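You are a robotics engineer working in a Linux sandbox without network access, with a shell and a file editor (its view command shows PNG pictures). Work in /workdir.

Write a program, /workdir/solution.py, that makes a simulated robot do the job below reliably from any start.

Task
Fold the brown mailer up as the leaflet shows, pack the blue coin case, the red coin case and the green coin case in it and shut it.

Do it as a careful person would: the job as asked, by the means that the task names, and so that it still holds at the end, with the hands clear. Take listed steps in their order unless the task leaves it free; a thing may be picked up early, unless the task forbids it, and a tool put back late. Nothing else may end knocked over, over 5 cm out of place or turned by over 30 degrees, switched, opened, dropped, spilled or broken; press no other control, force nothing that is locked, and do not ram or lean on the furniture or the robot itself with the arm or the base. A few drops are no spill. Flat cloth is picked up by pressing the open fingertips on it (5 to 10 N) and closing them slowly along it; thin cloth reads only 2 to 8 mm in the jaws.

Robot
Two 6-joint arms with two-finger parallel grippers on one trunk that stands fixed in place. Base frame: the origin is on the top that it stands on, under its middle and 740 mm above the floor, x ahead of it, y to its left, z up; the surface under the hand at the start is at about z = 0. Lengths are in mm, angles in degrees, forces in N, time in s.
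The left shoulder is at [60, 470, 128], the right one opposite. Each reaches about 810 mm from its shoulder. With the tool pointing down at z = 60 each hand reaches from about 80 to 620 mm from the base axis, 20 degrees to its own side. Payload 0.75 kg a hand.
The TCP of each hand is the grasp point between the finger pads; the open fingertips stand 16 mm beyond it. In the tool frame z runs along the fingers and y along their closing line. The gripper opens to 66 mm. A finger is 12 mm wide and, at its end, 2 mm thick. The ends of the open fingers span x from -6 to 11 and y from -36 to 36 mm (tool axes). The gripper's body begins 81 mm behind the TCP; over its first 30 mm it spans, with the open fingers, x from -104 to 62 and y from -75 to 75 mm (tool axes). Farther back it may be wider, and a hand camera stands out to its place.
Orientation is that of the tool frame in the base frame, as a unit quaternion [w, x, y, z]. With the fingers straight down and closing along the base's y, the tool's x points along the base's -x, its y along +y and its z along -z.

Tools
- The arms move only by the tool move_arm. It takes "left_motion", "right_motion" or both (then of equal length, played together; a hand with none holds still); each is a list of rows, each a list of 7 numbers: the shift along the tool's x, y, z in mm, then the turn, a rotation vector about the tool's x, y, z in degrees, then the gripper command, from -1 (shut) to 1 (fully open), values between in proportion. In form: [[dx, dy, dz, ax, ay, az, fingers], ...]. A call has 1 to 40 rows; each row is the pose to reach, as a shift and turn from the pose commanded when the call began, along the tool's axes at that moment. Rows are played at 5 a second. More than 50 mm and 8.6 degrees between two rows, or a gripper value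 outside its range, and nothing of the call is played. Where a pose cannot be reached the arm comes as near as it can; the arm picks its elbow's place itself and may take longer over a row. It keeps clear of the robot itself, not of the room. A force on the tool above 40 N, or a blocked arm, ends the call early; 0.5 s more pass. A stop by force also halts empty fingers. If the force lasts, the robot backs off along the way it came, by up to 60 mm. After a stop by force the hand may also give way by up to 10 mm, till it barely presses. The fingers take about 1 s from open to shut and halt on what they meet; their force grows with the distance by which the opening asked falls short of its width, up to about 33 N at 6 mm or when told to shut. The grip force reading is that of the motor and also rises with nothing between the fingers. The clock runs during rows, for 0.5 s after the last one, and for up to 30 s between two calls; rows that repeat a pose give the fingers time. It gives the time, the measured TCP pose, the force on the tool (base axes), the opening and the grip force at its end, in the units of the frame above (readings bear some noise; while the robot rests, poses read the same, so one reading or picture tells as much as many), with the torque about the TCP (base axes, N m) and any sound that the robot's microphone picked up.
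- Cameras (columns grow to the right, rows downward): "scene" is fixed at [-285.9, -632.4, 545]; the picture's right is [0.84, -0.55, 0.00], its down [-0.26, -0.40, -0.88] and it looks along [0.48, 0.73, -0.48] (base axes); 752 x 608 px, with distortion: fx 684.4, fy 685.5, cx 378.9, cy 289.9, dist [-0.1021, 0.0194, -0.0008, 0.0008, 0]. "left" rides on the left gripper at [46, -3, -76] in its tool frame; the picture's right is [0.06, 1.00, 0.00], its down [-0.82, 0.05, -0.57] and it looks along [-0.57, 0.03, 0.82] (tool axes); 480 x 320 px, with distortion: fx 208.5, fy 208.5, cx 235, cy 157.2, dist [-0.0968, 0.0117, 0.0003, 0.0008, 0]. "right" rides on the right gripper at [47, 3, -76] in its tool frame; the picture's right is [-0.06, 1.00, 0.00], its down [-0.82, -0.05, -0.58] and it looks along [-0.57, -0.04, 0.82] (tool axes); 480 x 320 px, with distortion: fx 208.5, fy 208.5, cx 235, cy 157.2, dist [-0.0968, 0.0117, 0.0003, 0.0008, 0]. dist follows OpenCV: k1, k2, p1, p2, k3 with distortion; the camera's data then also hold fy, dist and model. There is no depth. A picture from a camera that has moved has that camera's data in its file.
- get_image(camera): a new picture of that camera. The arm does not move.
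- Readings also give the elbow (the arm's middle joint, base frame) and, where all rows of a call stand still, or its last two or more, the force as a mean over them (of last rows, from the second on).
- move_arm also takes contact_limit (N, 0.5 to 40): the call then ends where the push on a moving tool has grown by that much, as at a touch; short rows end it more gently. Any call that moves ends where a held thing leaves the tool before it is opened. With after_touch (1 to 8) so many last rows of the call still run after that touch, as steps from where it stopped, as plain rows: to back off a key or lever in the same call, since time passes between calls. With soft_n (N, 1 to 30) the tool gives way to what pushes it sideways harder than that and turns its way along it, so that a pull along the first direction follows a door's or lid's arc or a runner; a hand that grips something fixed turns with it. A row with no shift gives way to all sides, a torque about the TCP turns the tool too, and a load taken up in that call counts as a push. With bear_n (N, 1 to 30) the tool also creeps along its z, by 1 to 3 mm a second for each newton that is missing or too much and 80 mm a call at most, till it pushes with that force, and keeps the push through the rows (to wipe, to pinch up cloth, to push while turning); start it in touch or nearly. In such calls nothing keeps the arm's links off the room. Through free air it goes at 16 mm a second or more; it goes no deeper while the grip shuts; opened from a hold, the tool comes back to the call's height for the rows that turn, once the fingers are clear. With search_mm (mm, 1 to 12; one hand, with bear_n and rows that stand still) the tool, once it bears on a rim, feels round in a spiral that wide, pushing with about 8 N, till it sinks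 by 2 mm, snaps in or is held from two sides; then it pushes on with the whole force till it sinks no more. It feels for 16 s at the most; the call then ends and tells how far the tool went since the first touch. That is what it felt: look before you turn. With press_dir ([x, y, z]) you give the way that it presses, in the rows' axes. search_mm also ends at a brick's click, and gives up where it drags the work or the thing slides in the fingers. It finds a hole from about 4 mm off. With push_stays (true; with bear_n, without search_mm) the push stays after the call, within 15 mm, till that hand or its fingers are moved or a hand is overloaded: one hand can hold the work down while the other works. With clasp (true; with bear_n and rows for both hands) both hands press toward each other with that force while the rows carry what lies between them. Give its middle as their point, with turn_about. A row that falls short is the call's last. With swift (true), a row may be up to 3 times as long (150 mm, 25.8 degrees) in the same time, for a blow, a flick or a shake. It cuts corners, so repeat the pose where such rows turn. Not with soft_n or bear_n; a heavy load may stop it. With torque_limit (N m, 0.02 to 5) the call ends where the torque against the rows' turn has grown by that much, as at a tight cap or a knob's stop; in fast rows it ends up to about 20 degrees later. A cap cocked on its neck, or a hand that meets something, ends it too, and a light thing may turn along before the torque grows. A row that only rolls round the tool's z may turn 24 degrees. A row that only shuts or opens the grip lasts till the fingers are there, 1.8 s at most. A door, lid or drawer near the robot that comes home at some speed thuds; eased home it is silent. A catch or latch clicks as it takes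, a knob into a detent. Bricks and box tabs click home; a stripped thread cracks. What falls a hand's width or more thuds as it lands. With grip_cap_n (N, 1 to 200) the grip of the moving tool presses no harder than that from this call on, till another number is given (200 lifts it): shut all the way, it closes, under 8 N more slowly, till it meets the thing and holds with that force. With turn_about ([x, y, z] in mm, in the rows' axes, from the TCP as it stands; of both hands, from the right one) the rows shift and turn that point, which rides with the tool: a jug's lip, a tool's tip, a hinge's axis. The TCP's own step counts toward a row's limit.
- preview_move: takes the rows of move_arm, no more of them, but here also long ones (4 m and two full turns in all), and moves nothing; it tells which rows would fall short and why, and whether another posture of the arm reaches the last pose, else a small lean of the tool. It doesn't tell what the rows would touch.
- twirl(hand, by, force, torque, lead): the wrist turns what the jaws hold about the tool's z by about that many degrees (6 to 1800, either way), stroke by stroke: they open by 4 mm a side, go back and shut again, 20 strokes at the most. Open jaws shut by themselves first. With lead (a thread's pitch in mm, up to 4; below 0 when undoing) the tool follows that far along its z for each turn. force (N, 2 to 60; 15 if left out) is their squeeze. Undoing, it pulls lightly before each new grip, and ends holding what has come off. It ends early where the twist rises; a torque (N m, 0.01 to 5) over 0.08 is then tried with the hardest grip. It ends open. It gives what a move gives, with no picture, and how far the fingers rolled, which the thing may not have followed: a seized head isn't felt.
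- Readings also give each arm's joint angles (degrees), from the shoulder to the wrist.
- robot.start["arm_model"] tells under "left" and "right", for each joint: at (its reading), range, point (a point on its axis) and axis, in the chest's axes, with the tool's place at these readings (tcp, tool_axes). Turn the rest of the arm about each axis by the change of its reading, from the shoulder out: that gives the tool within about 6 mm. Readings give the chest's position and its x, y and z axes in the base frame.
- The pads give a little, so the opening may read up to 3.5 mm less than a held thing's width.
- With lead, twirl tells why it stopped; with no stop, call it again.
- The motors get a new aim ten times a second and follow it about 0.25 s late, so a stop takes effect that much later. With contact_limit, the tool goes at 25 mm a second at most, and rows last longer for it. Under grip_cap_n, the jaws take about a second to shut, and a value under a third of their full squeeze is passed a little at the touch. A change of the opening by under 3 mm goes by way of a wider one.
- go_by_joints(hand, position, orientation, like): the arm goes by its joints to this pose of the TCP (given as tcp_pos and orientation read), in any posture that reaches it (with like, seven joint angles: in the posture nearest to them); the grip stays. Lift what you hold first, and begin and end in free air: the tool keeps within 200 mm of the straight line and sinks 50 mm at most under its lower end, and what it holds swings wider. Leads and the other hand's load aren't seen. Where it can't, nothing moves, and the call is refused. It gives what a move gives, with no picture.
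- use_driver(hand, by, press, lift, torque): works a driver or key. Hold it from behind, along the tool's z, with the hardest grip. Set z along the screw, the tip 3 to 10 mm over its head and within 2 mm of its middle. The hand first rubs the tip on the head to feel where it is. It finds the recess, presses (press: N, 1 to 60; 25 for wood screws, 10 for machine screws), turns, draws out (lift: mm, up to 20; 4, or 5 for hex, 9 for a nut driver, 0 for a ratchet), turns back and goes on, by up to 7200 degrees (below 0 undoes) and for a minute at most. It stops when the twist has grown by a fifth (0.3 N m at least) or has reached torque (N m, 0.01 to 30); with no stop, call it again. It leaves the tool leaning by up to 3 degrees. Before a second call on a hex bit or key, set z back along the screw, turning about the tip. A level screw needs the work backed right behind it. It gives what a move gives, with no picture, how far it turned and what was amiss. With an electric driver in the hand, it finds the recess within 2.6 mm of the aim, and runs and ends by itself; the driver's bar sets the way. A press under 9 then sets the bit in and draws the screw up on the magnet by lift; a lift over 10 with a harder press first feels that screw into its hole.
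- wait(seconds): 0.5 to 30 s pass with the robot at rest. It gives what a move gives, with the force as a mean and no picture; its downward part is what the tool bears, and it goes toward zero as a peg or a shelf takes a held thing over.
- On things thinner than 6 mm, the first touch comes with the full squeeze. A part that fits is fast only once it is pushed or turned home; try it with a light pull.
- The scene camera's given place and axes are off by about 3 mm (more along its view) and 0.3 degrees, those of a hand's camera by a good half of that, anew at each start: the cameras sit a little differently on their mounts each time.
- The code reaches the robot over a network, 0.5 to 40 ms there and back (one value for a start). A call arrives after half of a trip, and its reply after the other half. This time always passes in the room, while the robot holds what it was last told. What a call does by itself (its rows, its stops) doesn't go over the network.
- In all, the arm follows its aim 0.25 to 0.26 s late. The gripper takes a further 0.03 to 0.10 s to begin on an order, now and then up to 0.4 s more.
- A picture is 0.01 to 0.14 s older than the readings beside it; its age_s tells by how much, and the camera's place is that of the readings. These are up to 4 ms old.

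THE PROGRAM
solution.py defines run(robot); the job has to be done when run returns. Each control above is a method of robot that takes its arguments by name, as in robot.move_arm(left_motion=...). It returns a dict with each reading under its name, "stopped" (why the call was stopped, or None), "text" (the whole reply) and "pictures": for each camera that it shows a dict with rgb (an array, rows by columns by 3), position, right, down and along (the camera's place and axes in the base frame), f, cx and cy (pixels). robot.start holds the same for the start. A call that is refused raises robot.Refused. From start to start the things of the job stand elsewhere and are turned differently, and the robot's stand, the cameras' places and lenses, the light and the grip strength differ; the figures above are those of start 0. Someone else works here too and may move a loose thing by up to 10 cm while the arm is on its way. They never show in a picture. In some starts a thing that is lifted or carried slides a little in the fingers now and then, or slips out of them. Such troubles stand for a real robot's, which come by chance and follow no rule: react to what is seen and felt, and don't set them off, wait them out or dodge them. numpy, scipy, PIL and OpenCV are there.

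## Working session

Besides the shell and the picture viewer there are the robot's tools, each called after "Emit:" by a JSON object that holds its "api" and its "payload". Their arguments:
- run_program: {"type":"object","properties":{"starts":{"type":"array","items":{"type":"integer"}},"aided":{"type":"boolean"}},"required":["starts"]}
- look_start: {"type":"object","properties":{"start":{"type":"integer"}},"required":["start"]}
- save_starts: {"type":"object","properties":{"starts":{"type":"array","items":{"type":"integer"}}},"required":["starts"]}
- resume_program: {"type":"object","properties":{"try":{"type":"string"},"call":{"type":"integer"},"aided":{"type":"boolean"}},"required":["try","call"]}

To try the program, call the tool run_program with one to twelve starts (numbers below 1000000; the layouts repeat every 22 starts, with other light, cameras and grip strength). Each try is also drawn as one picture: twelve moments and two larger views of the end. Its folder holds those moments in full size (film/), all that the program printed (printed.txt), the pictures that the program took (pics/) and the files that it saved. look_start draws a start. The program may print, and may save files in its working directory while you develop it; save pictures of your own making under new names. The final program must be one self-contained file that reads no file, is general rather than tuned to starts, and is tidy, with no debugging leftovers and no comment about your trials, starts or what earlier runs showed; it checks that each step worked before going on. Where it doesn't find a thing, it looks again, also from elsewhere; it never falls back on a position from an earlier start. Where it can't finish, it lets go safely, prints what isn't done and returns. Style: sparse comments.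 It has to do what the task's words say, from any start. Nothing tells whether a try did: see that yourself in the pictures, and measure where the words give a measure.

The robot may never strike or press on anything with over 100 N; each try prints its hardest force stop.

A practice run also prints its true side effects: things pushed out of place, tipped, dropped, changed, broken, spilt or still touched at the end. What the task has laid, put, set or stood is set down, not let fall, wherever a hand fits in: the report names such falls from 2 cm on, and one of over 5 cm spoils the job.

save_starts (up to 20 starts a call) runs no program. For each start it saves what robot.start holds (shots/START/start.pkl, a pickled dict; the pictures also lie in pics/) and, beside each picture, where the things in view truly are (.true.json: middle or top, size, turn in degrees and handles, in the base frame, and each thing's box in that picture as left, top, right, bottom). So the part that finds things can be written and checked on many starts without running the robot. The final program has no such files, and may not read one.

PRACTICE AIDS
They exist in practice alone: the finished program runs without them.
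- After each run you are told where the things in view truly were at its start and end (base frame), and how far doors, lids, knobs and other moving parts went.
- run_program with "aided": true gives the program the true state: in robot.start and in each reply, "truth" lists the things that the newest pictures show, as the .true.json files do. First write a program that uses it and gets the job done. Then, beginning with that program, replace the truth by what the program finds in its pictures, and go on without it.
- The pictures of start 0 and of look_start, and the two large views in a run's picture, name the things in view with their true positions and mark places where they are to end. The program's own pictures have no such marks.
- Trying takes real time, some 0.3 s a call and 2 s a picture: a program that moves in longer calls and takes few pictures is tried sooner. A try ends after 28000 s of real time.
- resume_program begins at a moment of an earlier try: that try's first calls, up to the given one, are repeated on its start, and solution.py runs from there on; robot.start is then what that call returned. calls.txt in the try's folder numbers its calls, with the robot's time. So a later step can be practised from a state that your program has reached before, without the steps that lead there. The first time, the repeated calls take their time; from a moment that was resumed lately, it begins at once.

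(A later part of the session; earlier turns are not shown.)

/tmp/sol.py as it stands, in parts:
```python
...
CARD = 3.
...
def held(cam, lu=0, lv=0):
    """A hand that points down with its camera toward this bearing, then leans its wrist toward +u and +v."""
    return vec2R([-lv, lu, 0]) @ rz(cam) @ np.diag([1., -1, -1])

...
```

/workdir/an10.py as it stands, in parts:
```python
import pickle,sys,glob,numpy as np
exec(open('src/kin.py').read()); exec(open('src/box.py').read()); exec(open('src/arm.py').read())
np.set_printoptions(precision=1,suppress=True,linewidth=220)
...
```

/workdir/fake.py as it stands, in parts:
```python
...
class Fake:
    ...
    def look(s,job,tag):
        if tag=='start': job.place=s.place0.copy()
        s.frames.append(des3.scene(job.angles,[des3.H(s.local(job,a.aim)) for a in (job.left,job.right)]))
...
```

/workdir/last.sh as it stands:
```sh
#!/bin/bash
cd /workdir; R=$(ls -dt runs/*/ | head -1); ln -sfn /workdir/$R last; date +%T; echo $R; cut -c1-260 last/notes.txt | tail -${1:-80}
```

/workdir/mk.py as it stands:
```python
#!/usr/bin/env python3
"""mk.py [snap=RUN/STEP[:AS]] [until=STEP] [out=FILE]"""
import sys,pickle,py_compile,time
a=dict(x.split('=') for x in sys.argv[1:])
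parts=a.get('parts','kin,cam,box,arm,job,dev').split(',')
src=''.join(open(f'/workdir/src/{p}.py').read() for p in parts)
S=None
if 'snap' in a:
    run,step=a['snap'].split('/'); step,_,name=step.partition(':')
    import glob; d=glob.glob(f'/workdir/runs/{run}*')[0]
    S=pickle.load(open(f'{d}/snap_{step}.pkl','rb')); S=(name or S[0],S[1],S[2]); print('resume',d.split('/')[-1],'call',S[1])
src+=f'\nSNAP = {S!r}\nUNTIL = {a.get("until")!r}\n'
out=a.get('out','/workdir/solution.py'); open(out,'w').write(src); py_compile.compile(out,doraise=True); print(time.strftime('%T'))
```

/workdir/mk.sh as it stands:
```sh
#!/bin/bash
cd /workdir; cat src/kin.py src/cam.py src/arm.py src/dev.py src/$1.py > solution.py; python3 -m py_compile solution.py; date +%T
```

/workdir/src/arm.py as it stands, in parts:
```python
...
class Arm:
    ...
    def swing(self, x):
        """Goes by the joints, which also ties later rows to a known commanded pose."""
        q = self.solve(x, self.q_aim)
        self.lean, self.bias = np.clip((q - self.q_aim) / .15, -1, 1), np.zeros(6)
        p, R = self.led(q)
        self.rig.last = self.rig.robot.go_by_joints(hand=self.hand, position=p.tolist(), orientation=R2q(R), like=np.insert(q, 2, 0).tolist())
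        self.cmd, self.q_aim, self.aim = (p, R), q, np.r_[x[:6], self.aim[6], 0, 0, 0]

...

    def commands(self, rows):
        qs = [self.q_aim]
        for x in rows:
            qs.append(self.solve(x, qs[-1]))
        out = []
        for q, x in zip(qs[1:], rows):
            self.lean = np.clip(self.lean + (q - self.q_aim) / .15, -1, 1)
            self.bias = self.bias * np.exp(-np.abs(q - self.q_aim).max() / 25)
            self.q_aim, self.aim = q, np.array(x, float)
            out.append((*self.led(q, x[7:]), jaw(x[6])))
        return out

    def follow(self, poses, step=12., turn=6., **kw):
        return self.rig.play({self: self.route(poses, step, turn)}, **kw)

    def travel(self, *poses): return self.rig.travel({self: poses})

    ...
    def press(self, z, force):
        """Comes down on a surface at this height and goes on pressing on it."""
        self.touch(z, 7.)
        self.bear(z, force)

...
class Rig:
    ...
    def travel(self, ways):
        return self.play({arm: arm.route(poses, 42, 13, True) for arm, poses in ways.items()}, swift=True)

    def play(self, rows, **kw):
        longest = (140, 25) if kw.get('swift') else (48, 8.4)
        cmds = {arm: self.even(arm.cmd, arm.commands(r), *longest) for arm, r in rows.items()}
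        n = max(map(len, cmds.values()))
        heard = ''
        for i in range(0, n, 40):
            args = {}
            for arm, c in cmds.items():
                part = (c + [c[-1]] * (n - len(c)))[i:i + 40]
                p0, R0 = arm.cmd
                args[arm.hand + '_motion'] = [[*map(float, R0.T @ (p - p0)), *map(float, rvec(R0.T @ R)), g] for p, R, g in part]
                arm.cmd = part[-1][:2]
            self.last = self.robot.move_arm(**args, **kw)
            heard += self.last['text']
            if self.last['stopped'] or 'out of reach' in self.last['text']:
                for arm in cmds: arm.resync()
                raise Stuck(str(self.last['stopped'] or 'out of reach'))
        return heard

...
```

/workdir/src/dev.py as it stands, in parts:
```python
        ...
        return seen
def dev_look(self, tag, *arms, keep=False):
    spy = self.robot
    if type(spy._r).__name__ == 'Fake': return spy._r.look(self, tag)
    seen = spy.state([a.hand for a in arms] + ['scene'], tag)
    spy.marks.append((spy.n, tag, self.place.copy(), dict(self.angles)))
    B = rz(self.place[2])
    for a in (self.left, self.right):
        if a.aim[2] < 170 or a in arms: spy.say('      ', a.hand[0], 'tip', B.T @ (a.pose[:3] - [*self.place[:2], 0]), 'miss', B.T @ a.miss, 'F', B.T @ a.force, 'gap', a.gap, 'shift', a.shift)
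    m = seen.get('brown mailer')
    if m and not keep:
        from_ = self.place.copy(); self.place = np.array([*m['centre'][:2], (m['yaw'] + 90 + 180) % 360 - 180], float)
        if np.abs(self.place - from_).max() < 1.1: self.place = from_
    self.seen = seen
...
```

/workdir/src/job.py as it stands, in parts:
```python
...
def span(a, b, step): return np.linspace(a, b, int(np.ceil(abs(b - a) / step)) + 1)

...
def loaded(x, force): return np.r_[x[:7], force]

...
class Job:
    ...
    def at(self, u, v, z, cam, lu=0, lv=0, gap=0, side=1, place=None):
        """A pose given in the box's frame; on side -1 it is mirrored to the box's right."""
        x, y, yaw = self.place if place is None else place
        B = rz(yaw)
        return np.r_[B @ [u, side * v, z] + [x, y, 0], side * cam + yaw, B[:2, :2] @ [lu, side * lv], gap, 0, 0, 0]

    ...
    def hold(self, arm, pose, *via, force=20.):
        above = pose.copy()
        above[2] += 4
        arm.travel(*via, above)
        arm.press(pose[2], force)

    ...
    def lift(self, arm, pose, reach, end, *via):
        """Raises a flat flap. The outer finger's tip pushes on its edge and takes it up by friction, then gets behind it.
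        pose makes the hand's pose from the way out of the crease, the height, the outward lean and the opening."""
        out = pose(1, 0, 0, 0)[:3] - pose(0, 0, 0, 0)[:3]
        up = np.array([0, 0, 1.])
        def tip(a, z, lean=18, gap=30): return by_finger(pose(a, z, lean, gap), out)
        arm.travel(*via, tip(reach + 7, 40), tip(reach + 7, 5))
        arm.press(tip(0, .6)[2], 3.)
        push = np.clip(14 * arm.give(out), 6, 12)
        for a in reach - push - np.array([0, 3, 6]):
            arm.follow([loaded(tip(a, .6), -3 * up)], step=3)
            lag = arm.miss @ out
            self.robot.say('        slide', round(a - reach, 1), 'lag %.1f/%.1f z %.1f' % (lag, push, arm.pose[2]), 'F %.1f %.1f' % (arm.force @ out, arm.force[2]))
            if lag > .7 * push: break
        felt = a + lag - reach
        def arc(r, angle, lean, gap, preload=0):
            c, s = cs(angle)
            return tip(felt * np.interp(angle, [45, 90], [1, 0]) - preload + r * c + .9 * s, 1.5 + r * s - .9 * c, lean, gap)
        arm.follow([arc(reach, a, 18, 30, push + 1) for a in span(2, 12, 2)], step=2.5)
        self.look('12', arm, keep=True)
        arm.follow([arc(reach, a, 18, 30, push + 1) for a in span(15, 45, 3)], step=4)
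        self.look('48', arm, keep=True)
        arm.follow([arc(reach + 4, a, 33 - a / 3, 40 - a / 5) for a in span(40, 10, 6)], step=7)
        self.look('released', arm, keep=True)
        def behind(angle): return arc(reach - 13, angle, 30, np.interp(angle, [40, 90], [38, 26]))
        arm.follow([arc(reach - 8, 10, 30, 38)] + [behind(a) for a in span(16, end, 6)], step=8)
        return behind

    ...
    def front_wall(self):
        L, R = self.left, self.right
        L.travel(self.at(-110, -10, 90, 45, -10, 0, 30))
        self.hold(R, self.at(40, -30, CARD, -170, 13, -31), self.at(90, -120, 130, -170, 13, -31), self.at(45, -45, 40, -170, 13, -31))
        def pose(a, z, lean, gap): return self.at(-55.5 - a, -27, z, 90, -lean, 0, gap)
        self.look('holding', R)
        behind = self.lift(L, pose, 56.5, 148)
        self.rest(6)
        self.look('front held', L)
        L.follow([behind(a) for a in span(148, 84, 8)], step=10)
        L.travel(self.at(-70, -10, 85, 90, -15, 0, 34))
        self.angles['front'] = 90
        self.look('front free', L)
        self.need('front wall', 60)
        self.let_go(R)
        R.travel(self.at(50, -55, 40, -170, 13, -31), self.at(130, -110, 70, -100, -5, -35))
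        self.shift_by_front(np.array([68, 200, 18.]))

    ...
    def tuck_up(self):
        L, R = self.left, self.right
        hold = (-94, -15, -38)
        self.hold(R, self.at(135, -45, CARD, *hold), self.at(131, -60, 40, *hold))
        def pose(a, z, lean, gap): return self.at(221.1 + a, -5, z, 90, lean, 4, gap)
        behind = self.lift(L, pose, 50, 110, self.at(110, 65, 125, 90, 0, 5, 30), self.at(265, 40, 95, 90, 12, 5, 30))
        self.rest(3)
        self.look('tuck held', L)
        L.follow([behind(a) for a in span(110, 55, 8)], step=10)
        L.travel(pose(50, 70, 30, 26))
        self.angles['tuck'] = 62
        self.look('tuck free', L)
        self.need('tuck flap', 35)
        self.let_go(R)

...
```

```bash
cd /workdir && python3 - <<'EOF'
s=open('src/arm.py').read()
s=s.replace("    def commands(self, rows):\n","    def commands(self, rows, steady=False):\n")
s=s.replace("            self.lean = np.clip(self.lean + (q - self.q_aim) / .15, -1, 1)\n","            if not steady: self.lean = np.clip(self.lean + (q - self.q_aim) / .15, -1, 1)\n")
s=s.replace("    def play(self, rows, **kw):","    def play(self, rows, steady=False, **kw):").replace("arm.commands(r), *longest","arm.commands(r, steady), *longest")
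open('src/arm.py','w').write(s)
s=open('src/dev.py').read()
s=s.replace("def dev_look(self, tag, *arms, keep=False):","def dev_look(self, tag, *arms, keep=False, scene=None):").replace("[a.hand for a in arms] + ['scene']","[a.hand for a in arms] + ['scene'] * bool(scene or not arms)")
open('src/dev.py','w').write(s)
EOF
cat > src/e7.py <<'EOF'

def exp(self):
    L, R = self.left, self.right
    say = self.robot.say
    L.travel(self.at(-110, -10, 90, 45, -10, 0, 30))
    self.hold(R, self.at(40, -30, CARD, -170, 13, -31), self.at(90, -120, 130, -170, 13, -31), self.at(45, -45, 40, -170, 13, -31), force=22)
    def pose(a, z, lean=18, gap=30):
        x = self.at(-55.5 - a, -27, z, 90, -lean, 0, gap)
        x[:3] += held(*x[3:6])[:, 1] * gap / 2
        return x
    for kind, val in (('steady', 0), ('steady', 3), ('bear', 5), ('bear', 9), ('lean', 5)):
        self.look('before', L)
        L.travel(pose(63, 20), pose(63, 4))
        L.press(L.aim[2] - 4 + .6, 3.)
        out = pose(1, 0)[:3] - pose(0, 0)[:3]
        L.follow([loaded(pose(49, .6), [0, 0, -3])], step=3)
        say(kind, val, 'lag', L.miss @ out, 'F', L.force)
        if kind == 'steady': L.follow([pose(49 - val, 3), pose(48.5 - val, 10)], step=2.5, steady=True)
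        if kind == 'lean': L.follow([pose(49 - val, 3), pose(48.5 - val, 9)], step=2.5)
        if kind == 'bear':
            d = (L.cmd[1].T @ -out).tolist()
            L.follow([pose(49, .6)] , step=2.5, steady=True, bear_n=val, press_dir=d)
            say('   after bear', L.miss @ out, L.force)
            L.follow([pose(49, 3), pose(48.5, 10)], step=2.5, steady=True, bear_n=val, press_dir=d)
        self.look(f'{kind} {val}', L, keep=True)
        L.follow([pose(49, 3), pose(66, 4), pose(66, 25)], step=5)
        if kind == 'bear': L.swing(pose(66, 30))
Job.front_wall = exp
Job.STEPS = ('lay_out', 'front_wall')
EOF
./mk.py parts=kin,cam,box,arm,job,e7,dev snap=020/front_wall
```

```text
resume 020_start7 call 13
22:21:38
```

Emit:
{"api": "resume_program", "payload": {"try": "020_start7", "call": 13, "aided": true}}

```text
start 7: the program ran to its end; ended at 70 s after 59 calls; force stops 0; side effects: sale mailer is still touched; picture: runs/022_start7/film.png
truly, at the start (base frame, mm): brown mailer middle [127.0, 150.0, 2.0], turned -85.0 degrees; blue coin case middle [214.0, -195.0, 12.0], turned 118.0 degrees; brown mailer inside top [131.0, 151.0, 3.0], turned -85.0 degrees; red coin case middle [137.0, -232.0, 12.0], turned 110.0 degrees; green coin case middle [60.0, -268.0, 12.0], turned 121.0 degrees; brown mailer right lid wing middle [305.0, 63.0, 2.0], turned to -0.0 degrees (shut 90.0, open 0.0); brown mailer right back ear middle [221.0, 44.0, 2.0], turned to -0.0 degrees (shut 90.0, open 0.0); brown tray middle [460.0, -230.0, 15.0], turned -90.0 degrees; brown mailer right wall top middle [142.0, -4.0, 2.0], turned to -0.0 degrees (shut 90.0, open 0.0); brown mailer right outer wall middle [139.0, 28.0, 2.0], turned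 to 0.0 degrees (shut 90.0, open 0.0); brown mailer right inner wall middle [145.0, -35.0, 2.0], turned to -0.0 degrees (shut 90.0, open 0.0); brown mailer lid middle [294.0, 166.0, 2.0], turned to 0.4 degrees (shut 90.0, open 0.0); brown mailer back wall middle [212.0, 158.0, 2.0], turned to 0.2 degrees (shut 90.0, open 0.0); red cloth middle [432.0, 130.0, 10.0], its own corners [[385.0, 322.0, 1.0], [374.0, -63.0, 1.0], [503.0, -63.0, 1.0], [478.0, 325.0, 2.0]], 41% lying open; brown mailer tuck flap middle [373.0, 173.0, 3.0], turned to 0.1 degrees (shut 90.0, open 0.0); grey goods tray middle [137.0, -232.0, 6.0], turned 115.0 degrees
truly, at the end (base frame, mm): brown mailer middle [127.0, 203.0, 2.0], turned -95.0 degrees; brown mailer inside top [131.0, 203.0, 3.0], turned -95.0 degrees; red coin case middle [137.0, -232.0, 12.0], turned 110.0 degrees; green coin case middle [60.0, -268.0, 12.0], turned 121.0 degrees; brown mailer front wall middle [43.0, 211.0, 2.0], turned to 1.0 degrees (shut 90.0, open 0.0); brown mailer back wall middle [211.0, 196.0, 2.0], turned to 0.3 degrees (shut 90.0, open 0.0); brown mailer right back ear middle [200.0, 82.0, 2.0], turned to 0.4 degrees (shut 90.0, open 0.0); brown mailer right outer wall middle [116.0, 81.0, 2.0], turned to 0.9 degrees (shut 90.0, open 0.0); brown mailer right front ear middle [34.0, 97.0, 2.0], turned to 0.0 degrees (shut 90.0, open 0.0); brown mailer right wall top middle [113.0, 49.0, 3.0], turned to 0.0 degrees (shut 90.0, open 0.0); brown mailer lid middle [294.0, 189.0, 2.0], turned to 0.3 degrees (shut 90.0, open 0.0); brown mailer right lid wing middle [285.0, 86.0, 2.0], turned to -0.0 degrees (shut 90.0, open 0.0); brown mailer left front ear middle [54.0, 324.0, 2.0], turned to 0.1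 degrees (shut 90.0, open 0.0); brown mailer right inner wall middle [111.0, 17.0, 3.0], turned to -0.0 degrees (shut 90.0, open 0.0); brown mailer left back ear middle [220.0, 310.0, 2.0], turned to 0.1 degrees (shut 90.0, open 0.0); brown mailer left outer wall middle [137.0, 325.0, 2.0], turned to 0.1 degrees (shut 90.0, open 0.0)
truly, parts that move: brown mailer right lid wing turns from 90 (shut) to 0 (open) degrees: -0 at the start, -0 to -0 on the way, -0 at the end; brown mailer right back ear turns from 90 (shut) to 0 (open) degrees: -0 at the start, -0 to 0.4 on the way, 0.4 at the end; brown mailer right wall top turns from 90 (shut) to 0 (open) degrees: -0 at the start, -0 to -0 on the way, 0 at the end; brown mailer right outer wall turns from 90 (shut) to 0 (open) degrees: 0 at the start, 0 to 0.9 on the way, 0.9 at the end; brown mailer right inner wall turns from 90 (shut) to 0 (open) degrees: -0 at the start, -0 to -0 on the way, -0 at the end; brown mailer lid turns from 90 (shut) to 0 (open) degrees: 0.4 at the start, 0.3 to 0.6 on the way, 0.3 at the end; brown mailer back wall turns from 90 (shut) to 0 (open) degrees: 0.2 at the start, 0 to 0.8 on the way, 0.3 at the end; brown mailer tuck flap turns from 90 (shut) to 0 (open) degrees: 0.1 at the start, 0.1 to 0.1 on the way, 0.1 at the end
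```

```bash
cd /workdir && ./last.sh 120
```

```text
22:24:58
runs/022_start7/
== front_wall 13 12.1
[21] before t=20.1 [111.0, 203.0, 2.0] -91.0 0 
       l tip [-110.2  -11.4   89.5] miss [-0.2 -1.4 -0.5] F [ 1.7  3.8 -0.4] gap 29.9 shift [ 0.   0.  -3.1]
       r tip [ 37.9 -27.7   2.8] miss [-2.1  2.3 -0.2] F [ 2.   6.7 17.5] gap 0.0 shift [ 2.  0. -7.]
steady 0 lag 9.193024998232005 F [-13.2  -6.5  -2. ]
[29] steady 0 t=27.6 [113.0, 203.0, 2.0] -91.0 0 front=6.2
       l tip [-98.1 -25.9  12.3] miss [-8.4  1.1 -2.4] F [-10.9  -4.3  -5.3] gap 31.0 shift [ 0.   0.  -2.4]
       r tip [ 40.9 -30.    2.8] miss [-0.7  1.3 -0.2] F [ 2.7  3.6 19.8] gap 0.0 shift [ 2.  0. -7.]
[31] before t=30.2 [113.0, 203.0, 2.0] -92.0 0 front=1.0
       l tip [-106.8  -27.4   29.3] miss [ 0.4 -0.4 -0.4] F [ 2.1  0.9 -5.8] gap 30.0 shift [ 0.   0.  -2.4]
       r tip [ 41.4 -30.1   2.8] miss [-0.2  1.1 -0.2] F [ 1.7  0.7 17.6] gap 0.0 shift [ 2.  0. -7.]
steady 3 lag 9.29030499659142 F [-13.2  -4.9   1.2]
[39] steady 3 t=37.2 [118.0, 203.0, 2.0] -93.0 0 front=6.0
       l tip [-95.  -24.2  10.6] miss [-8.2  2.8 -4.1] F [-11.4  -1.   -7.1] gap 31.1 shift [ 0.   0.  -2.7]
       r tip [ 43.2 -30.1   3.3] miss [3.1 0.5 0.3] F [ 3.3  2.8 18. ] gap 0.0 shift [ 2.  0. -7.]
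[41] before t=39.8 [118.0, 203.0, 2.0] -93.0 0 front=1.3
       l tip [-107.7  -27.2   28.8] miss [-0.4 -0.2 -0.8] F [ 1.6  0.6 -5.1] gap 29.8 shift [ 0.   0.  -2.7]
       r tip [ 43.3 -30.2   3.3] miss [3.2 0.4 0.3] F [ 2.9  1.4 19.2] gap 0.0 shift [ 2.  0. -7.]
bear 5 lag 9.632910214564133 F [-12.7  -3.5  -0.4]
   after bear 9.555404785674039 [-9.5 -1.  -4.3]
[49] bear 5 t=46.6 [120.0, 203.0, 2.0] -94.0 0 front=6.0
       l tip [-98.1 -24.2  11.3] miss [-8.3  2.8 -3.3] F [-7.5 -1.4 -7.2] gap 30.8 shift [ 0.   0.  -2.6]
       r tip [ 40.  -29.9   3. ] miss [ 4.4  0.3 -0. ] F [ 3.5  1.8 18.7] gap 0.0 shift [ 2.  0. -7.]
[52] before t=49.9 [120.0, 203.0, 2.0] -94.0 0 front=1.4
       l tip [-108.8  -27.3   35.1] miss [-1.6 -0.3  0.5] F [-0.5 -0.1 -4.7] gap 29.9 shift [ 0.   0.  -2.6]
       r tip [ 40.1 -30.    2.9] miss [ 4.4  0.2 -0.1] F [ 2.9  1.4 18.2] gap 0.0 shift [ 2.  0. -7.]
bear 9 lag 8.92469067532671 F [-12.6  -7.7  -2.4]
   after bear 8.765986591802273 [-13.1  -6.5  -2.5]
[61] bear 9 t=57.5 [123.0, 204.0, 2.0] -95.0 1 back=0.8 front=6.8
       l tip [-97.2 -23.2  12.9] miss [-7.4  3.8 -1.8] F [-9.8 -2.  -5.9] gap 31.2 shift [ 0.   0.  -2.5]
       r tip [ 40.  -29.5   2.9] miss [ 5.9  0.1 -0.1] F [ 5.3  2.8 18.4] gap 0.0 shift [ 2.  0. -7.]
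[64] before t=60.8 [123.0, 204.0, 2.0] -95.0 0 front=1.0
       l tip [-108.4  -26.8   34.5] miss [-1.1  0.2 -0.1] F [-0.4 -0.  -5.2] gap 29.9 shift [ 0.   0.  -2.5]
       r tip [ 40.2 -29.7   2.8] miss [ 6.1  0.  -0.2] F [ 3.8  1.6 18.5] gap 0.0 shift [ 2.  0. -7.]
lean 5 lag 9.912378483875848 F [-14.7  -4.4  -0.5]
[71] lean 5 t=67.1 [127.0, 203.0, 2.0] -95.0 0 front=7.3 Router=0.9
       l tip [-95.4 -27.   11.4] miss [-10.7   0.   -2.2] F [-12.3   1.5  -6.9] gap 31.5 shift [ 0.   0.  -2.7]
       r tip [ 40.2 -30.4   2.7] miss [ 8.5 -0.1 -0.3] F [ 5.8  1.  19. ] gap 0.0 shift [ 2.  0. -7.]
== end 72 69.6
```

```bash
cd /workdir && python3 - <<'EOF'
s=open('src/job.py').read()
a=s.index("        arm.follow([arc(reach, a, 18, 30, push + 1) for a in span(2, 12, 2)]"); b=s.index("        self.look('released'")
s=s[:a]+'''        arm.follow([arc(reach, a, 18, 30, lag) for a in span(2, 46, 2)], step=3, steady=True, bear_n=7, press_dir=(arm.cmd[1].T @ -out).tolist())
        self.look('48', arm, keep=True)
        arm.follow([arc(reach + 5, a, 33 - a / 3, 40 - a / 5) for a in span(42, 24, 6)], step=7)
        arm.swing(arc(reach + 5, 18, 30, 38))
        arm.follow([arc(reach + 4, 10, 30, 38)])
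'''+s[b:]
open('src/job.py','w').write(s)
EOF
./mk.py snap=020/front_wall
```

```text
resume 020_start7 call 13
22:25:19
```

Emit:
{"api": "resume_program", "payload": {"try": "020_start7", "call": 13, "aided": true}}

```text
start 7: the program ran to its end; ended at 49 s after 29 calls; force stops 0; side effects: sale mailer is still touched; picture: runs/023_start7/film.png
truly, at the start (base frame, mm): brown mailer middle [127.0, 150.0, 2.0], turned -85.0 degrees; blue coin case middle [214.0, -195.0, 12.0], turned 118.0 degrees; brown mailer inside top [131.0, 151.0, 3.0], turned -85.0 degrees; red coin case middle [137.0, -232.0, 12.0], turned 110.0 degrees; green coin case middle [60.0, -268.0, 12.0], turned 121.0 degrees; brown mailer right lid wing middle [305.0, 63.0, 2.0], turned to -0.0 degrees (shut 90.0, open 0.0); brown mailer right back ear middle [221.0, 44.0, 2.0], turned to -0.0 degrees (shut 90.0, open 0.0); brown tray middle [460.0, -230.0, 15.0], turned -90.0 degrees; brown mailer right wall top middle [142.0, -4.0, 2.0], turned to -0.0 degrees (shut 90.0, open 0.0); brown mailer right outer wall middle [139.0, 28.0, 2.0], turned to 0.0 degrees (shut 90.0, open 0.0); brown mailer right inner wall middle [145.0, -35.0, 2.0], turned to -0.0 degrees (shut 90.0, open 0.0); brown mailer lid middle [294.0, 166.0, 2.0], turned to 0.4 degrees (shut 90.0, open 0.0); brown mailer back wall middle [212.0, 158.0, 2.0], turned to 0.2 degrees (shut 90.0, open 0.0); red cloth middle [432.0, 130.0, 10.0], its own corners [[385.0, 322.0, 1.0], [374.0, -63.0, 1.0], [503.0, -63.0, 1.0], [478.0, 325.0, 2.0]], 41% lying open; brown mailer tuck flap middle [373.0, 173.0, 3.0], turned to 0.1 degrees (shut 90.0, open 0.0); grey goods tray middle [137.0, -232.0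, 6.0], turned 115.0 degrees
truly, at the end (base frame, mm): brown mailer middle [116.0, 202.0, 2.0], turned -93.0 degrees; blue coin case middle [214.0, -195.0, 12.0], turned 118.0 degrees; brown mailer inside top [120.0, 202.0, 3.0], turned -93.0 degrees; red coin case middle [137.0, -232.0, 12.0], turned 110.0 degrees; green coin case middle [60.0, -268.0, 12.0], turned 121.0 degrees; brown mailer back wall middle [201.0, 198.0, 2.0], turned to 0.1 degrees (shut 90.0, open 0.0); brown mailer right back ear middle [194.0, 84.0, 2.0], turned to 0.3 degrees (shut 90.0, open 0.0); brown mailer right outer wall middle [110.0, 80.0, 2.0], turned to 0.2 degrees (shut 90.0, open 0.0); brown mailer front wall middle [32.0, 206.0, 2.0], turned to -0.0 degrees (shut 90.0, open 0.0); brown mailer right wall top middle [109.0, 48.0, 2.0], turned to -0.0 degrees (shut 90.0, open 0.0); brown mailer lid middle [283.0, 194.0, 2.0], turned to 0.5 degrees (shut 90.0, open 0.0); brown mailer right lid wing middle [279.0, 91.0, 2.0], turned to -0.0 degrees (shut 90.0, open 0.0); brown mailer right front ear middle [28.0, 92.0, 2.0], turned to 0.0 degrees (shut 90.0, open 0.0); brown mailer right inner wall middle [107.0, 16.0, 2.0], turned to -0.0 degrees (shut 90.0, open 0.0); brown mailer left front ear middle [38.0, 320.0, 2.0], turned to -0.0 degrees (shut 90.0, open 0.0); brown mailer left back ear middle [205.0, 313.0, 2.0], turned to 0.0 degrees (shut 90.0, open 0.0)
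truly, parts that move: brown mailer right lid wing turns from 90 (shut) to 0 (open) degrees: -0 at the start, -0 to -0 on the way, -0 at the end; brown mailer right back ear turns from 90 (shut) to 0 (open) degrees: -0 at the start, -0 to 0.3 on the way, 0.3 at the end; brown mailer right wall top turns from 90 (shut) to 0 (open) degrees: -0 at the start, -0 to -0 on the way, -0 at the end; brown mailer right outer wall turns from 90 (shut) to 0 (open) degrees: 0 at the start, 0 to 0.4 on the way, 0.2 at the end; brown mailer right inner wall turns from 90 (shut) to 0 (open) degrees: -0 at the start, -0 to -0 on the way, -0 at the end; brown mailer lid turns from 90 (shut) to 0 (open) degrees: 0.4 at the start, 0.4 to 0.6 on the way, 0.5 at the end; brown mailer back wall turns from 90 (shut) to 0 (open) degrees: 0.2 at the start, 0 to 0.2 on the way, 0.1 at the end; brown mailer tuck flap turns from 90 (shut) to 0 (open) degrees: 0.1 at the start, 0.1 to 0.1 on the way, 0.1 at the end
ERROR
```

```bash
cd /workdir && ./last.sh 120
```

```text
22:27:31
runs/023_start7/
== front_wall 13 12.1
[21] holding t=20.1 [111.0, 203.0, 2.0] -91.0 0 
       l tip [-110.2  -11.4   89.5] miss [-0.2 -1.4 -0.5] F [ 1.7  3.8 -0.4] gap 29.9 shift [ 0.   0.  -3.1]
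       r tip [ 38.  -27.6   2.9] miss [-2.   2.4 -0.1] F [ 4.7 13.2 17.7] gap 0.0 shift [ 2.  0. -7.]
        slide -8.1 lag 9.5/8.1 z 5.3 F 13.1 0.3
[30] 48 t=31.1 [116.0, 202.0, 2.0] -93.0 0 
       l tip [-72.2 -22.4  41.5] miss [ 0.8  4.6 -4.7] F [ 0.4  0.6 -5.6] gap 29.6 shift [ 0.   0.  -2.5]
       r tip [ 43.6 -31.2   2.9] miss [ 2.   0.1 -0.1] F [-0.2 -1.4 17.7] gap 0.0 shift [ 2.  0. -7.]
[34] released t=35.2 [116.0, 202.0, 2.0] -93.0 0 
       l tip [-100.   -27.2   20.2] miss [ 0.1 -0.2 -0.4] F [-0.9 -2.   4.1] gap 37.9 shift [ 0.   0.  -2.5]
       r tip [ 43.5 -31.2   2.9] miss [ 1.9  0.1 -0.1] F [ 1.3 -1.3 17.3] gap 0.0 shift [ 2.  0. -7.]
[37] front held t=45.2 [116.0, 202.0, 2.0] -93.0 0 
       l tip [ -7.9 -24.   30.9] miss [-0.1  3.  -0.9] F [-1.   0.2  3.4] gap 26.1 shift [ 0.   0.  -2.5]
       r tip [ 43.4 -31.2   2.8] miss [ 1.8  0.1 -0.2] F [ 2.1 -0.8 16.9] gap 0.0 shift [ 2.  0. -7.]
[40] front free t=49.3 [116.0, 202.0, 2.0] -93.0 0 
       l tip [-70.2 -10.1  85.9] miss [-0.2 -0.1  0.9] F [-0.9  0.2 -6.5] gap 34.2 shift [ 0.   0.  -2.5]
       r tip [ 39.4 -29.1   2.8] miss [ 1.8  0.  -0.2] F [ 1.8 -0.8 17.4] gap 0.0 shift [ 2.  0. -7.]
Traceback (most recent call last):
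  File "solution.py", line 574, in run
    getattr(job, s)()
    ~~~~~~~~~~~~~~~^^
  File "solution.py", line 452, in front_wall
    self.need('front wall', 60)
    ~~~~~~~~~^^^^^^^^^^^^^^^^^^
  File "solution.py", line 554, in dev_need
    if hasattr(self, 'seen') and name in self.seen and self.seen[name]['now'] < least: raise Stuck(name + ' did not fold')
                                                                                       ^^^^^^^^^^^^^^^^^^^^^^^^^^^^^^^^^^^
<run_path>.Stuck: front wall did not fold

[42] error t=49.3 [116.0, 202.0, 2.0] -93.0 0 
       l tip [-70.2 -10.1  85.9] miss [-0.2 -0.1  0.9] F [-0.9  0.2 -6.5] gap 34.2 shift [ 0.   0.  -2.5]
       r tip [ 39.4 -29.1   2.8] miss [ 1.8  0.  -0.2] F [ 1.8 -0.8 17.4] gap 0.0 shift [ 2.  0. -7.]
```

```bash
cd /workdir && cat > src/e7.py <<'EOF'

def exp(self):
    L, R = self.left, self.right
    say = self.robot.say
    L.travel(self.at(-110, -10, 90, 45, -10, 0, 30))
    self.hold(R, self.at(40, -30, CARD, -170, 13, -31), self.at(90, -120, 130, -170, 13, -31), self.at(45, -45, 40, -170, 13, -31), force=22)
    def pose(a, z, lean=18, gap=30):
        x = self.at(-55.5 - a, -27, z, 90, -lean, 0, gap)
        x[:3] += held(*x[3:6])[:, 1] * gap / 2
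        return x
    for kind, zs in (('staged', (5, 8, 10, 12, 14, 17, 20)), ('one', (12,)), ('fast', (16,))):
        self.look('before', L)
        L.travel(pose(63, 20), pose(63, 4))
        L.press(L.aim[2] - 4 + .6, 3.)
        out = pose(1, 0)[:3] - pose(0, 0)[:3]
        L.follow([loaded(pose(49, .6), [0, 0, -3])], step=3)
        say(kind, 'lag', L.miss @ out, 'F', L.force)
        self.look('pushing', L, keep=True)
        for z in zs:
            L.follow([pose(48 - z * z / 113, z)], step=20 if kind == 'fast' else 3, steady=True)
            self.look(f'{kind} {z}', L, keep=True)
        L.follow([pose(66, 15), pose(66, 25)], step=5)
    self.look('after', L)
Job.front_wall = exp
Job.STEPS = ('lay_out', 'front_wall')
EOF
./mk.py parts=kin,cam,box,arm,job,e7,dev snap=020/front_wall; cat src/e3.py src/e4.py | head -90
```

```text
resume 020_start7 call 13
22:28:04
def main(robot):
    rig=Rig(robot); L,R=rig.left,rig.right; say=robot.say
    L.shift=np.array([0,0,-3.]); R.shift=np.array([2,0,-6.5])
    L.swing([230,230,170],DOWN); R.swing([250,-100,150],DOWN)
    B=rz(5.3);c0=np.array([127,150.3,0]); W=lambda u,v,z:B@[u,v,z]+c0
    L.go(W(0,0,15),B@DOWN,grip=-1); L.settle(); say(L.miss)
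    for z in(10,8,6,5,4,3,2,1):
        L.go(W(0,0,z)); say('L',z,L.tip[0],L.force)
    Rr=B@rz(0)@DOWN
    R.go(W(0,-235,60),Rr,grip=-1); R.go(W(0,-235,12)); R.settle(); say(R.miss)
    z0=R.touch(6); say('R touch',z0,R.aim[0],R.force); R.shift[2]-=z0; R.aim=(R.aim[0]-[0,0,z0],R.aim[1])
    robot.state(('scene','right'))
    for v in(-220,-210,-200):
        R.go(W(0,v,-.5),step=5); say('R',v,B.T@(R.tip[0]-c0),R.force)
    robot.state(('right',))
    for z in(5,12,20,30):
        R.go(W(0,-200+z*.3,z),step=4); say('R',z,B.T@(R.tip[0]-c0),R.force)
        robot.state(('right',))
    robot.state()
def main(robot):
    rig=Rig(robot); L,R=rig.left,rig.right; say=robot.say
    L.shift=np.array([0,0,-2.]); R.shift=np.array([2,0,-5.])
    L.swing([200,260,170],DOWN); R.swing([250,-100,150],DOWN)
    B=rz(5.3);c0=np.array([127,150.3,0]); W=lambda u,v,z:B@[u,v,z]+c0
    loc=lambda A:B.T@(A.tip[0]-c0)
    def zero(A,z,f=8):
        z0=A.touch(f)-z; A.shift[2]-=z0; A.aim=(A.aim[0]-[0,0,z0],A.aim[1]); say('touch',A.hand,z0,A.aim[0],A.force)
    def st(cam,tag):
        s=robot.state((cam,),tag)
        if 'brown mailer' in s: c0[:2]=s['brown mailer']['centre'][:2]
        return s
    L.go(W(10,0,60),B@DOWN,grip=-1); L.go(W(10,0,8)); zero(L,3,14)
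    Rr=B@DOWN
    R.go(W(0,-218,60),Rr,grip=-1)
    for pre in (5,8):
        R.go(W(0,-218,6)); R.settle(); zero(R,0,8); zz=R.aim[0][2]
        R.go(W(0,-210+pre,zz-1),step=3); say(loc(R),R.force)
        for a,b in((3,21),(24,45),(48,75)):
            R.follow([(W(0,-154-(56-pre)*np.cos(np.radians(t))+t*.03,-2+54*np.sin(np.radians(t))-(0 if t<40 else (t-40)*.25)),Rr) for t in np.arange(a,b+1,3)])
            say(b,loc(R),R.force); s=st('right',f'{b}')
        R.go(W(0,-225,45)); s=st('right','released')
        if s.get('right inner wall',{}).get('now',0)>8: break
    else: return
    R.go(W(0,-218,6))
    for v,z in((-165,8),(-135,25),(-110,36),(-95,40)):
        R.go(W(0,v,z),step=8); say(v,loc(R),R.force); st('right',f'{v}')
    R.go(W(0,-200,50)); robot.state(('right','scene'),'released')
    robot.wait(seconds=20); st('right','20 s')
```

Emit:
{"api": "resume_program", "payload": {"try": "020_start7", "call": 13, "aided": true}}

```text
start 7: the program ran to its end; ended at 49 s after 50 calls; force stops 0; side effects: sale mailer is still touched; picture: runs/024_start7/film.png
truly, at the start (base frame, mm): brown mailer middle [127.0, 150.0, 2.0], turned -85.0 degrees; blue coin case middle [214.0, -195.0, 12.0], turned 118.0 degrees; brown mailer inside top [131.0, 151.0, 3.0], turned -85.0 degrees; red coin case middle [137.0, -232.0, 12.0], turned 110.0 degrees; green coin case middle [60.0, -268.0, 12.0], turned 121.0 degrees; brown mailer right lid wing middle [305.0, 63.0, 2.0], turned to -0.0 degrees (shut 90.0, open 0.0); brown mailer right back ear middle [221.0, 44.0, 2.0], turned to -0.0 degrees (shut 90.0, open 0.0); brown tray middle [460.0, -230.0, 15.0], turned -90.0 degrees; brown mailer right wall top middle [142.0, -4.0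, 2.0], turned to -0.0 degrees (shut 90.0, open 0.0); brown mailer right outer wall middle [139.0, 28.0, 2.0], turned to 0.0 degrees (shut 90.0, open 0.0); brown mailer right inner wall middle [145.0, -35.0, 2.0], turned to -0.0 degrees (shut 90.0, open 0.0); brown mailer lid middle [294.0, 166.0, 2.0], turned to 0.4 degrees (shut 90.0, open 0.0); brown mailer back wall middle [212.0, 158.0, 2.0], turned to 0.2 degrees (shut 90.0, open 0.0); red cloth middle [432.0, 130.0, 10.0], its own corners [[385.0, 322.0, 1.0], [374.0, -63.0, 1.0], [503.0, -63.0, 1.0], [478.0, 325.0, 2.0]], 41% lying open; brown mailer tuck flap middle [373.0, 173.0, 3.0], turned to 0.1 degrees (shut 90.0, open 0.0); grey goods tray middle [137.0, -232.0, 6.0], turned 115.0 degrees
truly, at the end (base frame, mm): brown mailer middle [121.0, 203.0, 2.0], turned -94.0 degrees; brown mailer inside top [125.0, 202.0, 3.0], turned -94.0 degrees; red coin case middle [137.0, -232.0, 12.0], turned 110.0 degrees; green coin case middle [60.0, -268.0, 12.0], turned 121.0 degrees; brown mailer front wall middle [37.0, 208.0, 2.0], turned to 0.7 degrees (shut 90.0, open 0.0); brown mailer back wall middle [206.0, 197.0, 2.0], turned to 0.3 degrees (shut 90.0, open 0.0); brown mailer right back ear middle [197.0, 83.0, 2.0], turned to 0.3 degrees (shut 90.0, open 0.0); brown mailer right outer wall middle [114.0, 80.0, 2.0], turned to 0.1 degrees (shut 90.0, open 0.0); brown mailer right front ear middle [31.0, 94.0, 2.0], turned to 0.0 degrees (shut 90.0, open 0.0); brown mailer right wall top middle [111.0, 48.0, 2.0], turned to -0.0 degrees (shut 90.0, open 0.0); brown mailer lid middle [288.0, 192.0, 2.0], turned to 0.4 degrees (shut 90.0, open 0.0); brown mailer right lid wing middle [283.0, 89.0, 2.0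], turned to -0.0 degrees (shut 90.0, open 0.0); brown mailer left front ear middle [46.0, 322.0, 2.0], turned to 0.0 degrees (shut 90.0, open 0.0); brown mailer right inner wall middle [109.0, 16.0, 2.0], turned to -0.0 degrees (shut 90.0, open 0.0); brown mailer left back ear middle [212.0, 311.0, 2.0], turned to 0.0 degrees (shut 90.0, open 0.0); brown mailer left outer wall middle [129.0, 325.0, 2.0], turned to 0.4 degrees (shut 90.0, open 0.0)
truly, parts that move: brown mailer right lid wing turns from 90 (shut) to 0 (open) degrees: -0 at the start, -0 to -0 on the way, -0 at the end; brown mailer right back ear turns from 90 (shut) to 0 (open) degrees: -0 at the start, -0 to 0.3 on the way, 0.3 at the end; brown mailer right wall top turns from 90 (shut) to 0 (open) degrees: -0 at the start, -0 to -0 on the way, -0 at the end; brown mailer right outer wall turns from 90 (shut) to 0 (open) degrees: 0 at the start, 0 to 0.3 on the way, 0.1 at the end; brown mailer right inner wall turns from 90 (shut) to 0 (open) degrees: -0 at the start, -0 to -0 on the way, -0 at the end; brown mailer lid turns from 90 (shut) to 0 (open) degrees: 0.4 at the start, 0.4 to 0.6 on the way, 0.4 at the end; brown mailer back wall turns from 90 (shut) to 0 (open) degrees: 0.2 at the start, 0 to 2.2 on the way, 0.3 at the end; brown mailer tuck flap turns from 90 (shut) to 0 (open) degrees: 0.1 at the start, 0.1 to 0.1 on the way, 0.1 at the end
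```

```bash
cd /workdir && ./last.sh 120 | grep -v " r tip"
```

```text
22:30:32
runs/024_start7/
== front_wall 13 12.1
[21] before t=20.1 [111.0, 203.0, 2.0] -91.0 0 
       l tip [-110.2  -11.4   89.5] miss [-0.2 -1.4 -0.5] F [1.6 4.5 0.3] gap 29.9 shift [ 0.   0.  -3.1]
staged lag 9.317598847528473 F [-14.6  -5.7   0. ]
[27] pushing t=25.6 [111.0, 202.0, 2.0] -90.0 0 
       l tip [-99.6 -27.4   4.9] miss [-9.3 -0.4 -0.3] F [-14.5  -6.    0. ] gap 31.4 shift [ 0.   0.  -2.6]
[29] staged 5 t=26.5 [114.0, 202.0, 2.0] -91.0 0 front=1.5
       l tip [-96.9 -26.2   6.8] miss [-7.9  0.8 -2.9] F [-10.9  -2.4  -5.6] gap 31.3 shift [ 0.   0.  -2.6]
[31] staged 8 t=27.4 [115.0, 202.0, 2.0] -91.0 0 front=5.1
       l tip [-96.6 -25.5  10.8] miss [-7.9  1.5 -1.9] F [-9.9 -5.6 -3.6] gap 31.1 shift [ 0.   0.  -2.6]
[33] staged 10 t=28.2 [115.0, 202.0, 2.0] -91.0 0 front=6.1
       l tip [-96.  -25.9  12.1] miss [-7.6  1.1 -2.5] F [-11.4  -4.5  -5.5] gap 31.3 shift [ 0.   0.  -2.6]
[35] staged 12 t=28.9 [115.0, 202.0, 2.0] -91.0 1 front=7.0
       l tip [-96.  -25.7  13.9] miss [-8.   1.3 -2.7] F [-11.3  -3.   -7. ] gap 31.4 shift [ 0.   0.  -2.6]
[37] staged 14 t=29.6 [115.0, 202.0, 2.0] -91.0 1 back=0.9 front=7.2
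       l tip [-95.  -25.1  14.9] miss [-7.5  1.9 -3.7] F [-11.7  -1.6  -6.1] gap 31.5 shift [ 0.   0.  -2.6]
[39] staged 17 t=30.5 [116.0, 202.0, 3.0] -92.0 2 back=1.7 front=8.0
       l tip [-94.1 -23.9  18. ] miss [-7.4  3.1 -3.7] F [-9.4  0.2 -6.7] gap 31.4 shift [ 0.   0.  -2.6]
[41] staged 20 t=31.5 [117.0, 202.0, 4.0] -92.0 2 back=2.2 front=8.7
       l tip [-93.7 -23.6  20.2] miss [-8.   3.4 -4.5] F [-11.    0.5  -7.3] gap 31.5 shift [ 0.   0.  -2.6]
[43] before t=33.4 [117.0, 202.0, 2.0] -92.0 0 
       l tip [-108.   -25.7   30.1] miss [-0.8  1.3  0.5] F [ 1.6  0.1 -6. ] gap 29.7 shift [ 0.   0.  -2.6]
one lag 10.074289325848824 F [-15.7  -4.6   0.8]
[49] pushing t=38.2 [117.0, 202.0, 2.0] -92.0 0 
       l tip [-100.3  -26.6    5. ] miss [-10.1   0.4  -0.2] F [-15.5  -5.1   0.8] gap 31.3 shift [ 0.   0.  -2.7]
[51] one 12 t=39.5 [119.0, 202.0, 2.0] -93.0 0 front=7.7
       l tip [-97.4 -25.   13.9] miss [-9.4  2.  -2.7] F [-13.4  -3.3  -5.5] gap 31.3 shift [ 0.   0.  -2.7]
[53] before t=41.3 [120.0, 202.0, 2.0] -93.0 0 
       l tip [-108.   -25.8   29.8] miss [-0.8  1.2  0.2] F [ 0.2  0.8 -6. ] gap 30.1 shift [ 0.   0.  -2.7]
fast lag 10.130918072173209 F [-13.9  -4.9  -0.8]
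[59] pushing t=46.1 [119.0, 202.0, 2.0] -93.0 0 
       l tip [-100.4  -26.5    4.8] miss [-10.1   0.5  -0.4] F [-13.6  -5.6  -0.8] gap 31.4 shift [ 0.   0.  -2.6]
[61] fast 16 t=47.0 [121.0, 203.0, 2.0] -94.0 0 
       l tip [-87.5 -22.1  18.4] miss [-0.6  4.9 -2.3] F [-0.6 -0.3 -5. ] gap 30.1 shift [ 0.   0.  -2.6]
[63] after t=49.0 [121.0, 203.0, 2.0] -94.0 0 
       l tip [-108.5  -27.    29.9] miss [-1.2  0.   0.3] F [ 0.7  0.4 -5.8] gap 30.1 shift [ 0.   0.  -2.6]
== end 63 49.0
```

```bash
cd /workdir && python3 - <<'EOF'
s=open('src/job.py').read()
s=s.replace("self.hold(R, self.at(40, -30, CARD, -170, 13, -31), self.at(90, -120, 130, -170, 13, -31), self.at(45, -45, 40, -170, 13, -31))","self.hold(R, self.at(16, -32, CARD, -170, 19, -33), self.at(90, -120, 130, -170, 13, -31), self.at(25, -47, 40, -170, 19, -33), force=22)")
s=s.replace("R.travel(self.at(50, -55, 40, -170, 13, -31),","R.travel(self.at(30, -55, 40, -170, 19, -33),")
s=s.replace("self.hold(R, self.at(135, -45, CARD, *hold), self.at(131, -60, 40, *hold))","self.hold(R, self.at(158, -45, CARD, *hold), self.at(150, -60, 40, *hold))").replace("hold = (-94, -15, -38)","hold = (-94, -22, -38)").replace("-94, -15, -38","-94, -22, -38")
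s=s.replace("self.at(221.1 + a, -5, z, 90, lean, 4, gap)","self.at(221.1 + a, -25, z, 90, lean, 6, gap)")
open('src/job.py','w').write(s)
EOF
python3 fake.py 2>&1 | tail -20
```

```text
  t=33 lift<front_wall  n=15 hands/f1=10@14
  t=55 shift_by_front<front_wall swift n=4 L:front/f-1=10@0
  t=76 lift<tuck_up  n=10 hands/rail=7@9
== lay_out 0 0.0
== front_wall 9 11.3
== tuck_up 37 56.099999999999994
== back_wall 57 84.7
== end 73 117.2
```

```bash
cd /workdir && ./mk.py snap=020/front_wall
```

```text
resume 020_start7 call 13
22:31:16
```

Emit:
{"api": "resume_program", "payload": {"try": "020_start7", "call": 13, "aided": true}}

```text
start 7: the program ran to its end; ended at 50 s after 30 calls; force stops 0; side effects: sale mailer is still touched; picture: runs/025_start7/film.png
truly, at the start (base frame, mm): brown mailer middle [127.0, 150.0, 2.0], turned -85.0 degrees; blue coin case middle [214.0, -195.0, 12.0], turned 118.0 degrees; brown mailer inside top [131.0, 151.0, 3.0], turned -85.0 degrees; red coin case middle [137.0, -232.0, 12.0], turned 110.0 degrees; green coin case middle [60.0, -268.0, 12.0], turned 121.0 degrees; brown mailer right lid wing middle [305.0, 63.0, 2.0], turned to -0.0 degrees (shut 90.0, open 0.0); brown mailer right back ear middle [221.0, 44.0, 2.0], turned to -0.0 degrees (shut 90.0, open 0.0); brown tray middle [460.0, -230.0, 15.0], turned -90.0 degrees; brown mailer right wall top middle [142.0, -4.0, 2.0], turned to -0.0 degrees (shut 90.0, open 0.0); brown mailer right outer wall middle [139.0, 28.0, 2.0], turned to 0.0 degrees (shut 90.0, open 0.0); brown mailer right inner wall middle [145.0, -35.0, 2.0], turned to -0.0 degrees (shut 90.0, open 0.0); brown mailer lid middle [294.0, 166.0, 2.0], turned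 to 0.4 degrees (shut 90.0, open 0.0); brown mailer back wall middle [212.0, 158.0, 2.0], turned to 0.2 degrees (shut 90.0, open 0.0); red cloth middle [432.0, 130.0, 10.0], its own corners [[385.0, 322.0, 1.0], [374.0, -63.0, 1.0], [503.0, -63.0, 1.0], [478.0, 325.0, 2.0]], 41% lying open; brown mailer tuck flap middle [373.0, 173.0, 3.0], turned to 0.1 degrees (shut 90.0, open 0.0); grey goods tray middle [137.0, -232.0, 6.0], turned 115.0 degrees
truly, at the end (base frame, mm): brown mailer middle [116.0, 202.0, 2.0], turned -92.0 degrees; blue coin case middle [214.0, -195.0, 12.0], turned 118.0 degrees; brown mailer inside top [120.0, 202.0, 3.0], turned -92.0 degrees; red coin case middle [137.0, -232.0, 12.0], turned 110.0 degrees; green coin case middle [60.0, -268.0, 12.0], turned 121.0 degrees; brown mailer back wall middle [201.0, 199.0, 2.0], turned to 0.2 degrees (shut 90.0, open 0.0); brown mailer right outer wall middle [112.0, 79.0, 2.0], turned to 0.3 degrees (shut 90.0, open 0.0); brown mailer right back ear middle [196.0, 85.0, 2.0], turned to 0.3 degrees (shut 90.0, open 0.0); brown mailer front wall middle [32.0, 205.0, 2.0], turned to 0.0 degrees (shut 90.0, open 0.0); brown mailer right wall top middle [111.0, 47.0, 2.0], turned to -0.0 degrees (shut 90.0, open 0.0); brown mailer right front ear middle [29.0, 90.0, 2.0], turned to 0.0 degrees (shut 90.0, open 0.0); brown mailer right inner wall middle [110.0, 15.0, 2.0], turned to -0.0 degrees (shut 90.0, open 0.0); brown mailer lid middle [284.0, 196.0, 2.0], turned to 0.4 degrees (shut 90.0, open 0.0); brown mailer right lid wing middle [281.0, 93.0, 2.0], turned to -0.0 degrees (shut 90.0, open 0.0); brown mailer left front ear middle [37.0, 319.0, 2.0], turned to 0.0 degrees (shut 90.0, open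 0.0); brown mailer left outer wall middle [120.0, 324.0, 2.0], turned to 0.4 degrees (shut 90.0, open 0.0)
truly, parts that move: brown mailer right lid wing turns from 90 (shut) to 0 (open) degrees: -0 at the start, -0 to -0 on the way, -0 at the end; brown mailer right back ear turns from 90 (shut) to 0 (open) degrees: -0 at the start, -0 to 0.3 on the way, 0.3 at the end; brown mailer right wall top turns from 90 (shut) to 0 (open) degrees: -0 at the start, -0 to -0 on the way, -0 at the end; brown mailer right outer wall turns from 90 (shut) to 0 (open) degrees: 0 at the start, 0 to 0.4 on the way, 0.3 at the end; brown mailer right inner wall turns from 90 (shut) to 0 (open) degrees: -0 at the start, -0 to -0 on the way, -0 at the end; brown mailer lid turns from 90 (shut) to 0 (open) degrees: 0.4 at the start, 0.4 to 0.6 on the way, 0.4 at the end; brown mailer back wall turns from 90 (shut) to 0 (open) degrees: 0.2 at the start, 0 to 0.2 on the way, 0.2 at the end; brown mailer tuck flap turns from 90 (shut) to 0 (open) degrees: 0.1 at the start, 0.1 to 0.1 on the way, 0.1 at the end
ERROR
```

```bash
cd /workdir && ./last.sh 120
```

```text
22:33:52
runs/025_start7/
== front_wall 13 12.1
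[22] holding t=21.0 [111.0, 202.0, 2.0] -91.0 0 
       l tip [-110.3  -11.5   89.8] miss [-0.3 -1.5 -0.2] F [ 1.9  4.4 -0.2] gap 29.9 shift [ 0.   0.  -3.1]
       r tip [ 13.8 -30.4   2.8] miss [-2.2  1.6 -0.2] F [-1.5  3.  15.1] gap 0.0 shift [ 2.   0.  -7.7]
        slide -8.2 lag 10.1/8.2 z 5.2 F 13.9 -1.5
[31] 48 t=32.0 [116.0, 202.0, 2.0] -92.0 0 
       l tip [-45.4 -25.7  44.4] miss [27.5  1.3 -1.8] F [-1.7 -4.5 -5. ] gap 29.9 shift [ 0.   0.  -2.6]
       r tip [ 17.8 -31.5   3. ] miss [ 1.8  0.5 -0. ] F [ 1.8 -0.5 18.2] gap 0.0 shift [ 2.   0.  -7.7]
[35] released t=36.1 [116.0, 202.0, 2.0] -92.0 0 
       l tip [-100.1  -25.3   20.6] miss [ 0.6  1.7 -0. ] F [-0.9 -0.6  3.6] gap 37.9 shift [ 0.   0.  -2.6]
       r tip [ 17.8 -31.5   3. ] miss [ 1.8  0.5 -0. ] F [ 1.7 -0.5 18. ] gap 0.0 shift [ 2.   0.  -7.7]
[38] front held t=46.2 [116.0, 202.0, 2.0] -92.0 0 
       l tip [ -7.  -25.3  30.6] miss [ 0.9  1.7 -1.2] F [-1.1  0.   1.9] gap 26.6 shift [ 0.   0.  -2.6]
       r tip [ 17.7 -31.5   2.9] miss [ 1.7  0.5 -0.1] F [ 1.8  0.2 18.2] gap 0.0 shift [ 2.   0.  -7.7]
[41] front free t=49.7 [116.0, 202.0, 2.0] -92.0 0 
       l tip [-69.9  -9.6  86.4] miss [0.1 0.4 1.4] F [-1.  -0.5 -4.6] gap 33.6 shift [ 0.   0.  -2.6]
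       r tip [ 14.8 -32.    2.9] miss [ 1.7  0.5 -0.1] F [ 2.4  1.1 18.3] gap 0.0 shift [ 2.   0.  -7.7]
Traceback (most recent call last):
  File "solution.py", line 574, in run
    getattr(job, s)()
    ~~~~~~~~~~~~~~~^^
  File "solution.py", line 452, in front_wall
    self.need('front wall', 60)
    ~~~~~~~~~^^^^^^^^^^^^^^^^^^
  File "solution.py", line 554, in dev_need
    if hasattr(self, 'seen') and name in self.seen and self.seen[name]['now'] < least: raise Stuck(name + ' did not fold')
                                                                                       ^^^^^^^^^^^^^^^^^^^^^^^^^^^^^^^^^^^
<run_path>.Stuck: front wall did not fold

[43] error t=49.7 [116.0, 202.0, 2.0] -92.0 0 
       l tip [-69.9  -9.6  86.4] miss [0.1 0.4 1.4] F [-1.  -0.5 -4.6] gap 33.6 shift [ 0.   0.  -2.6]
       r tip [ 14.8 -32.    2.9] miss [ 1.7  0.5 -0.1] F [ 2.4  1.1 18.3] gap 0.0 shift [ 2.   0.  -7.7]
```

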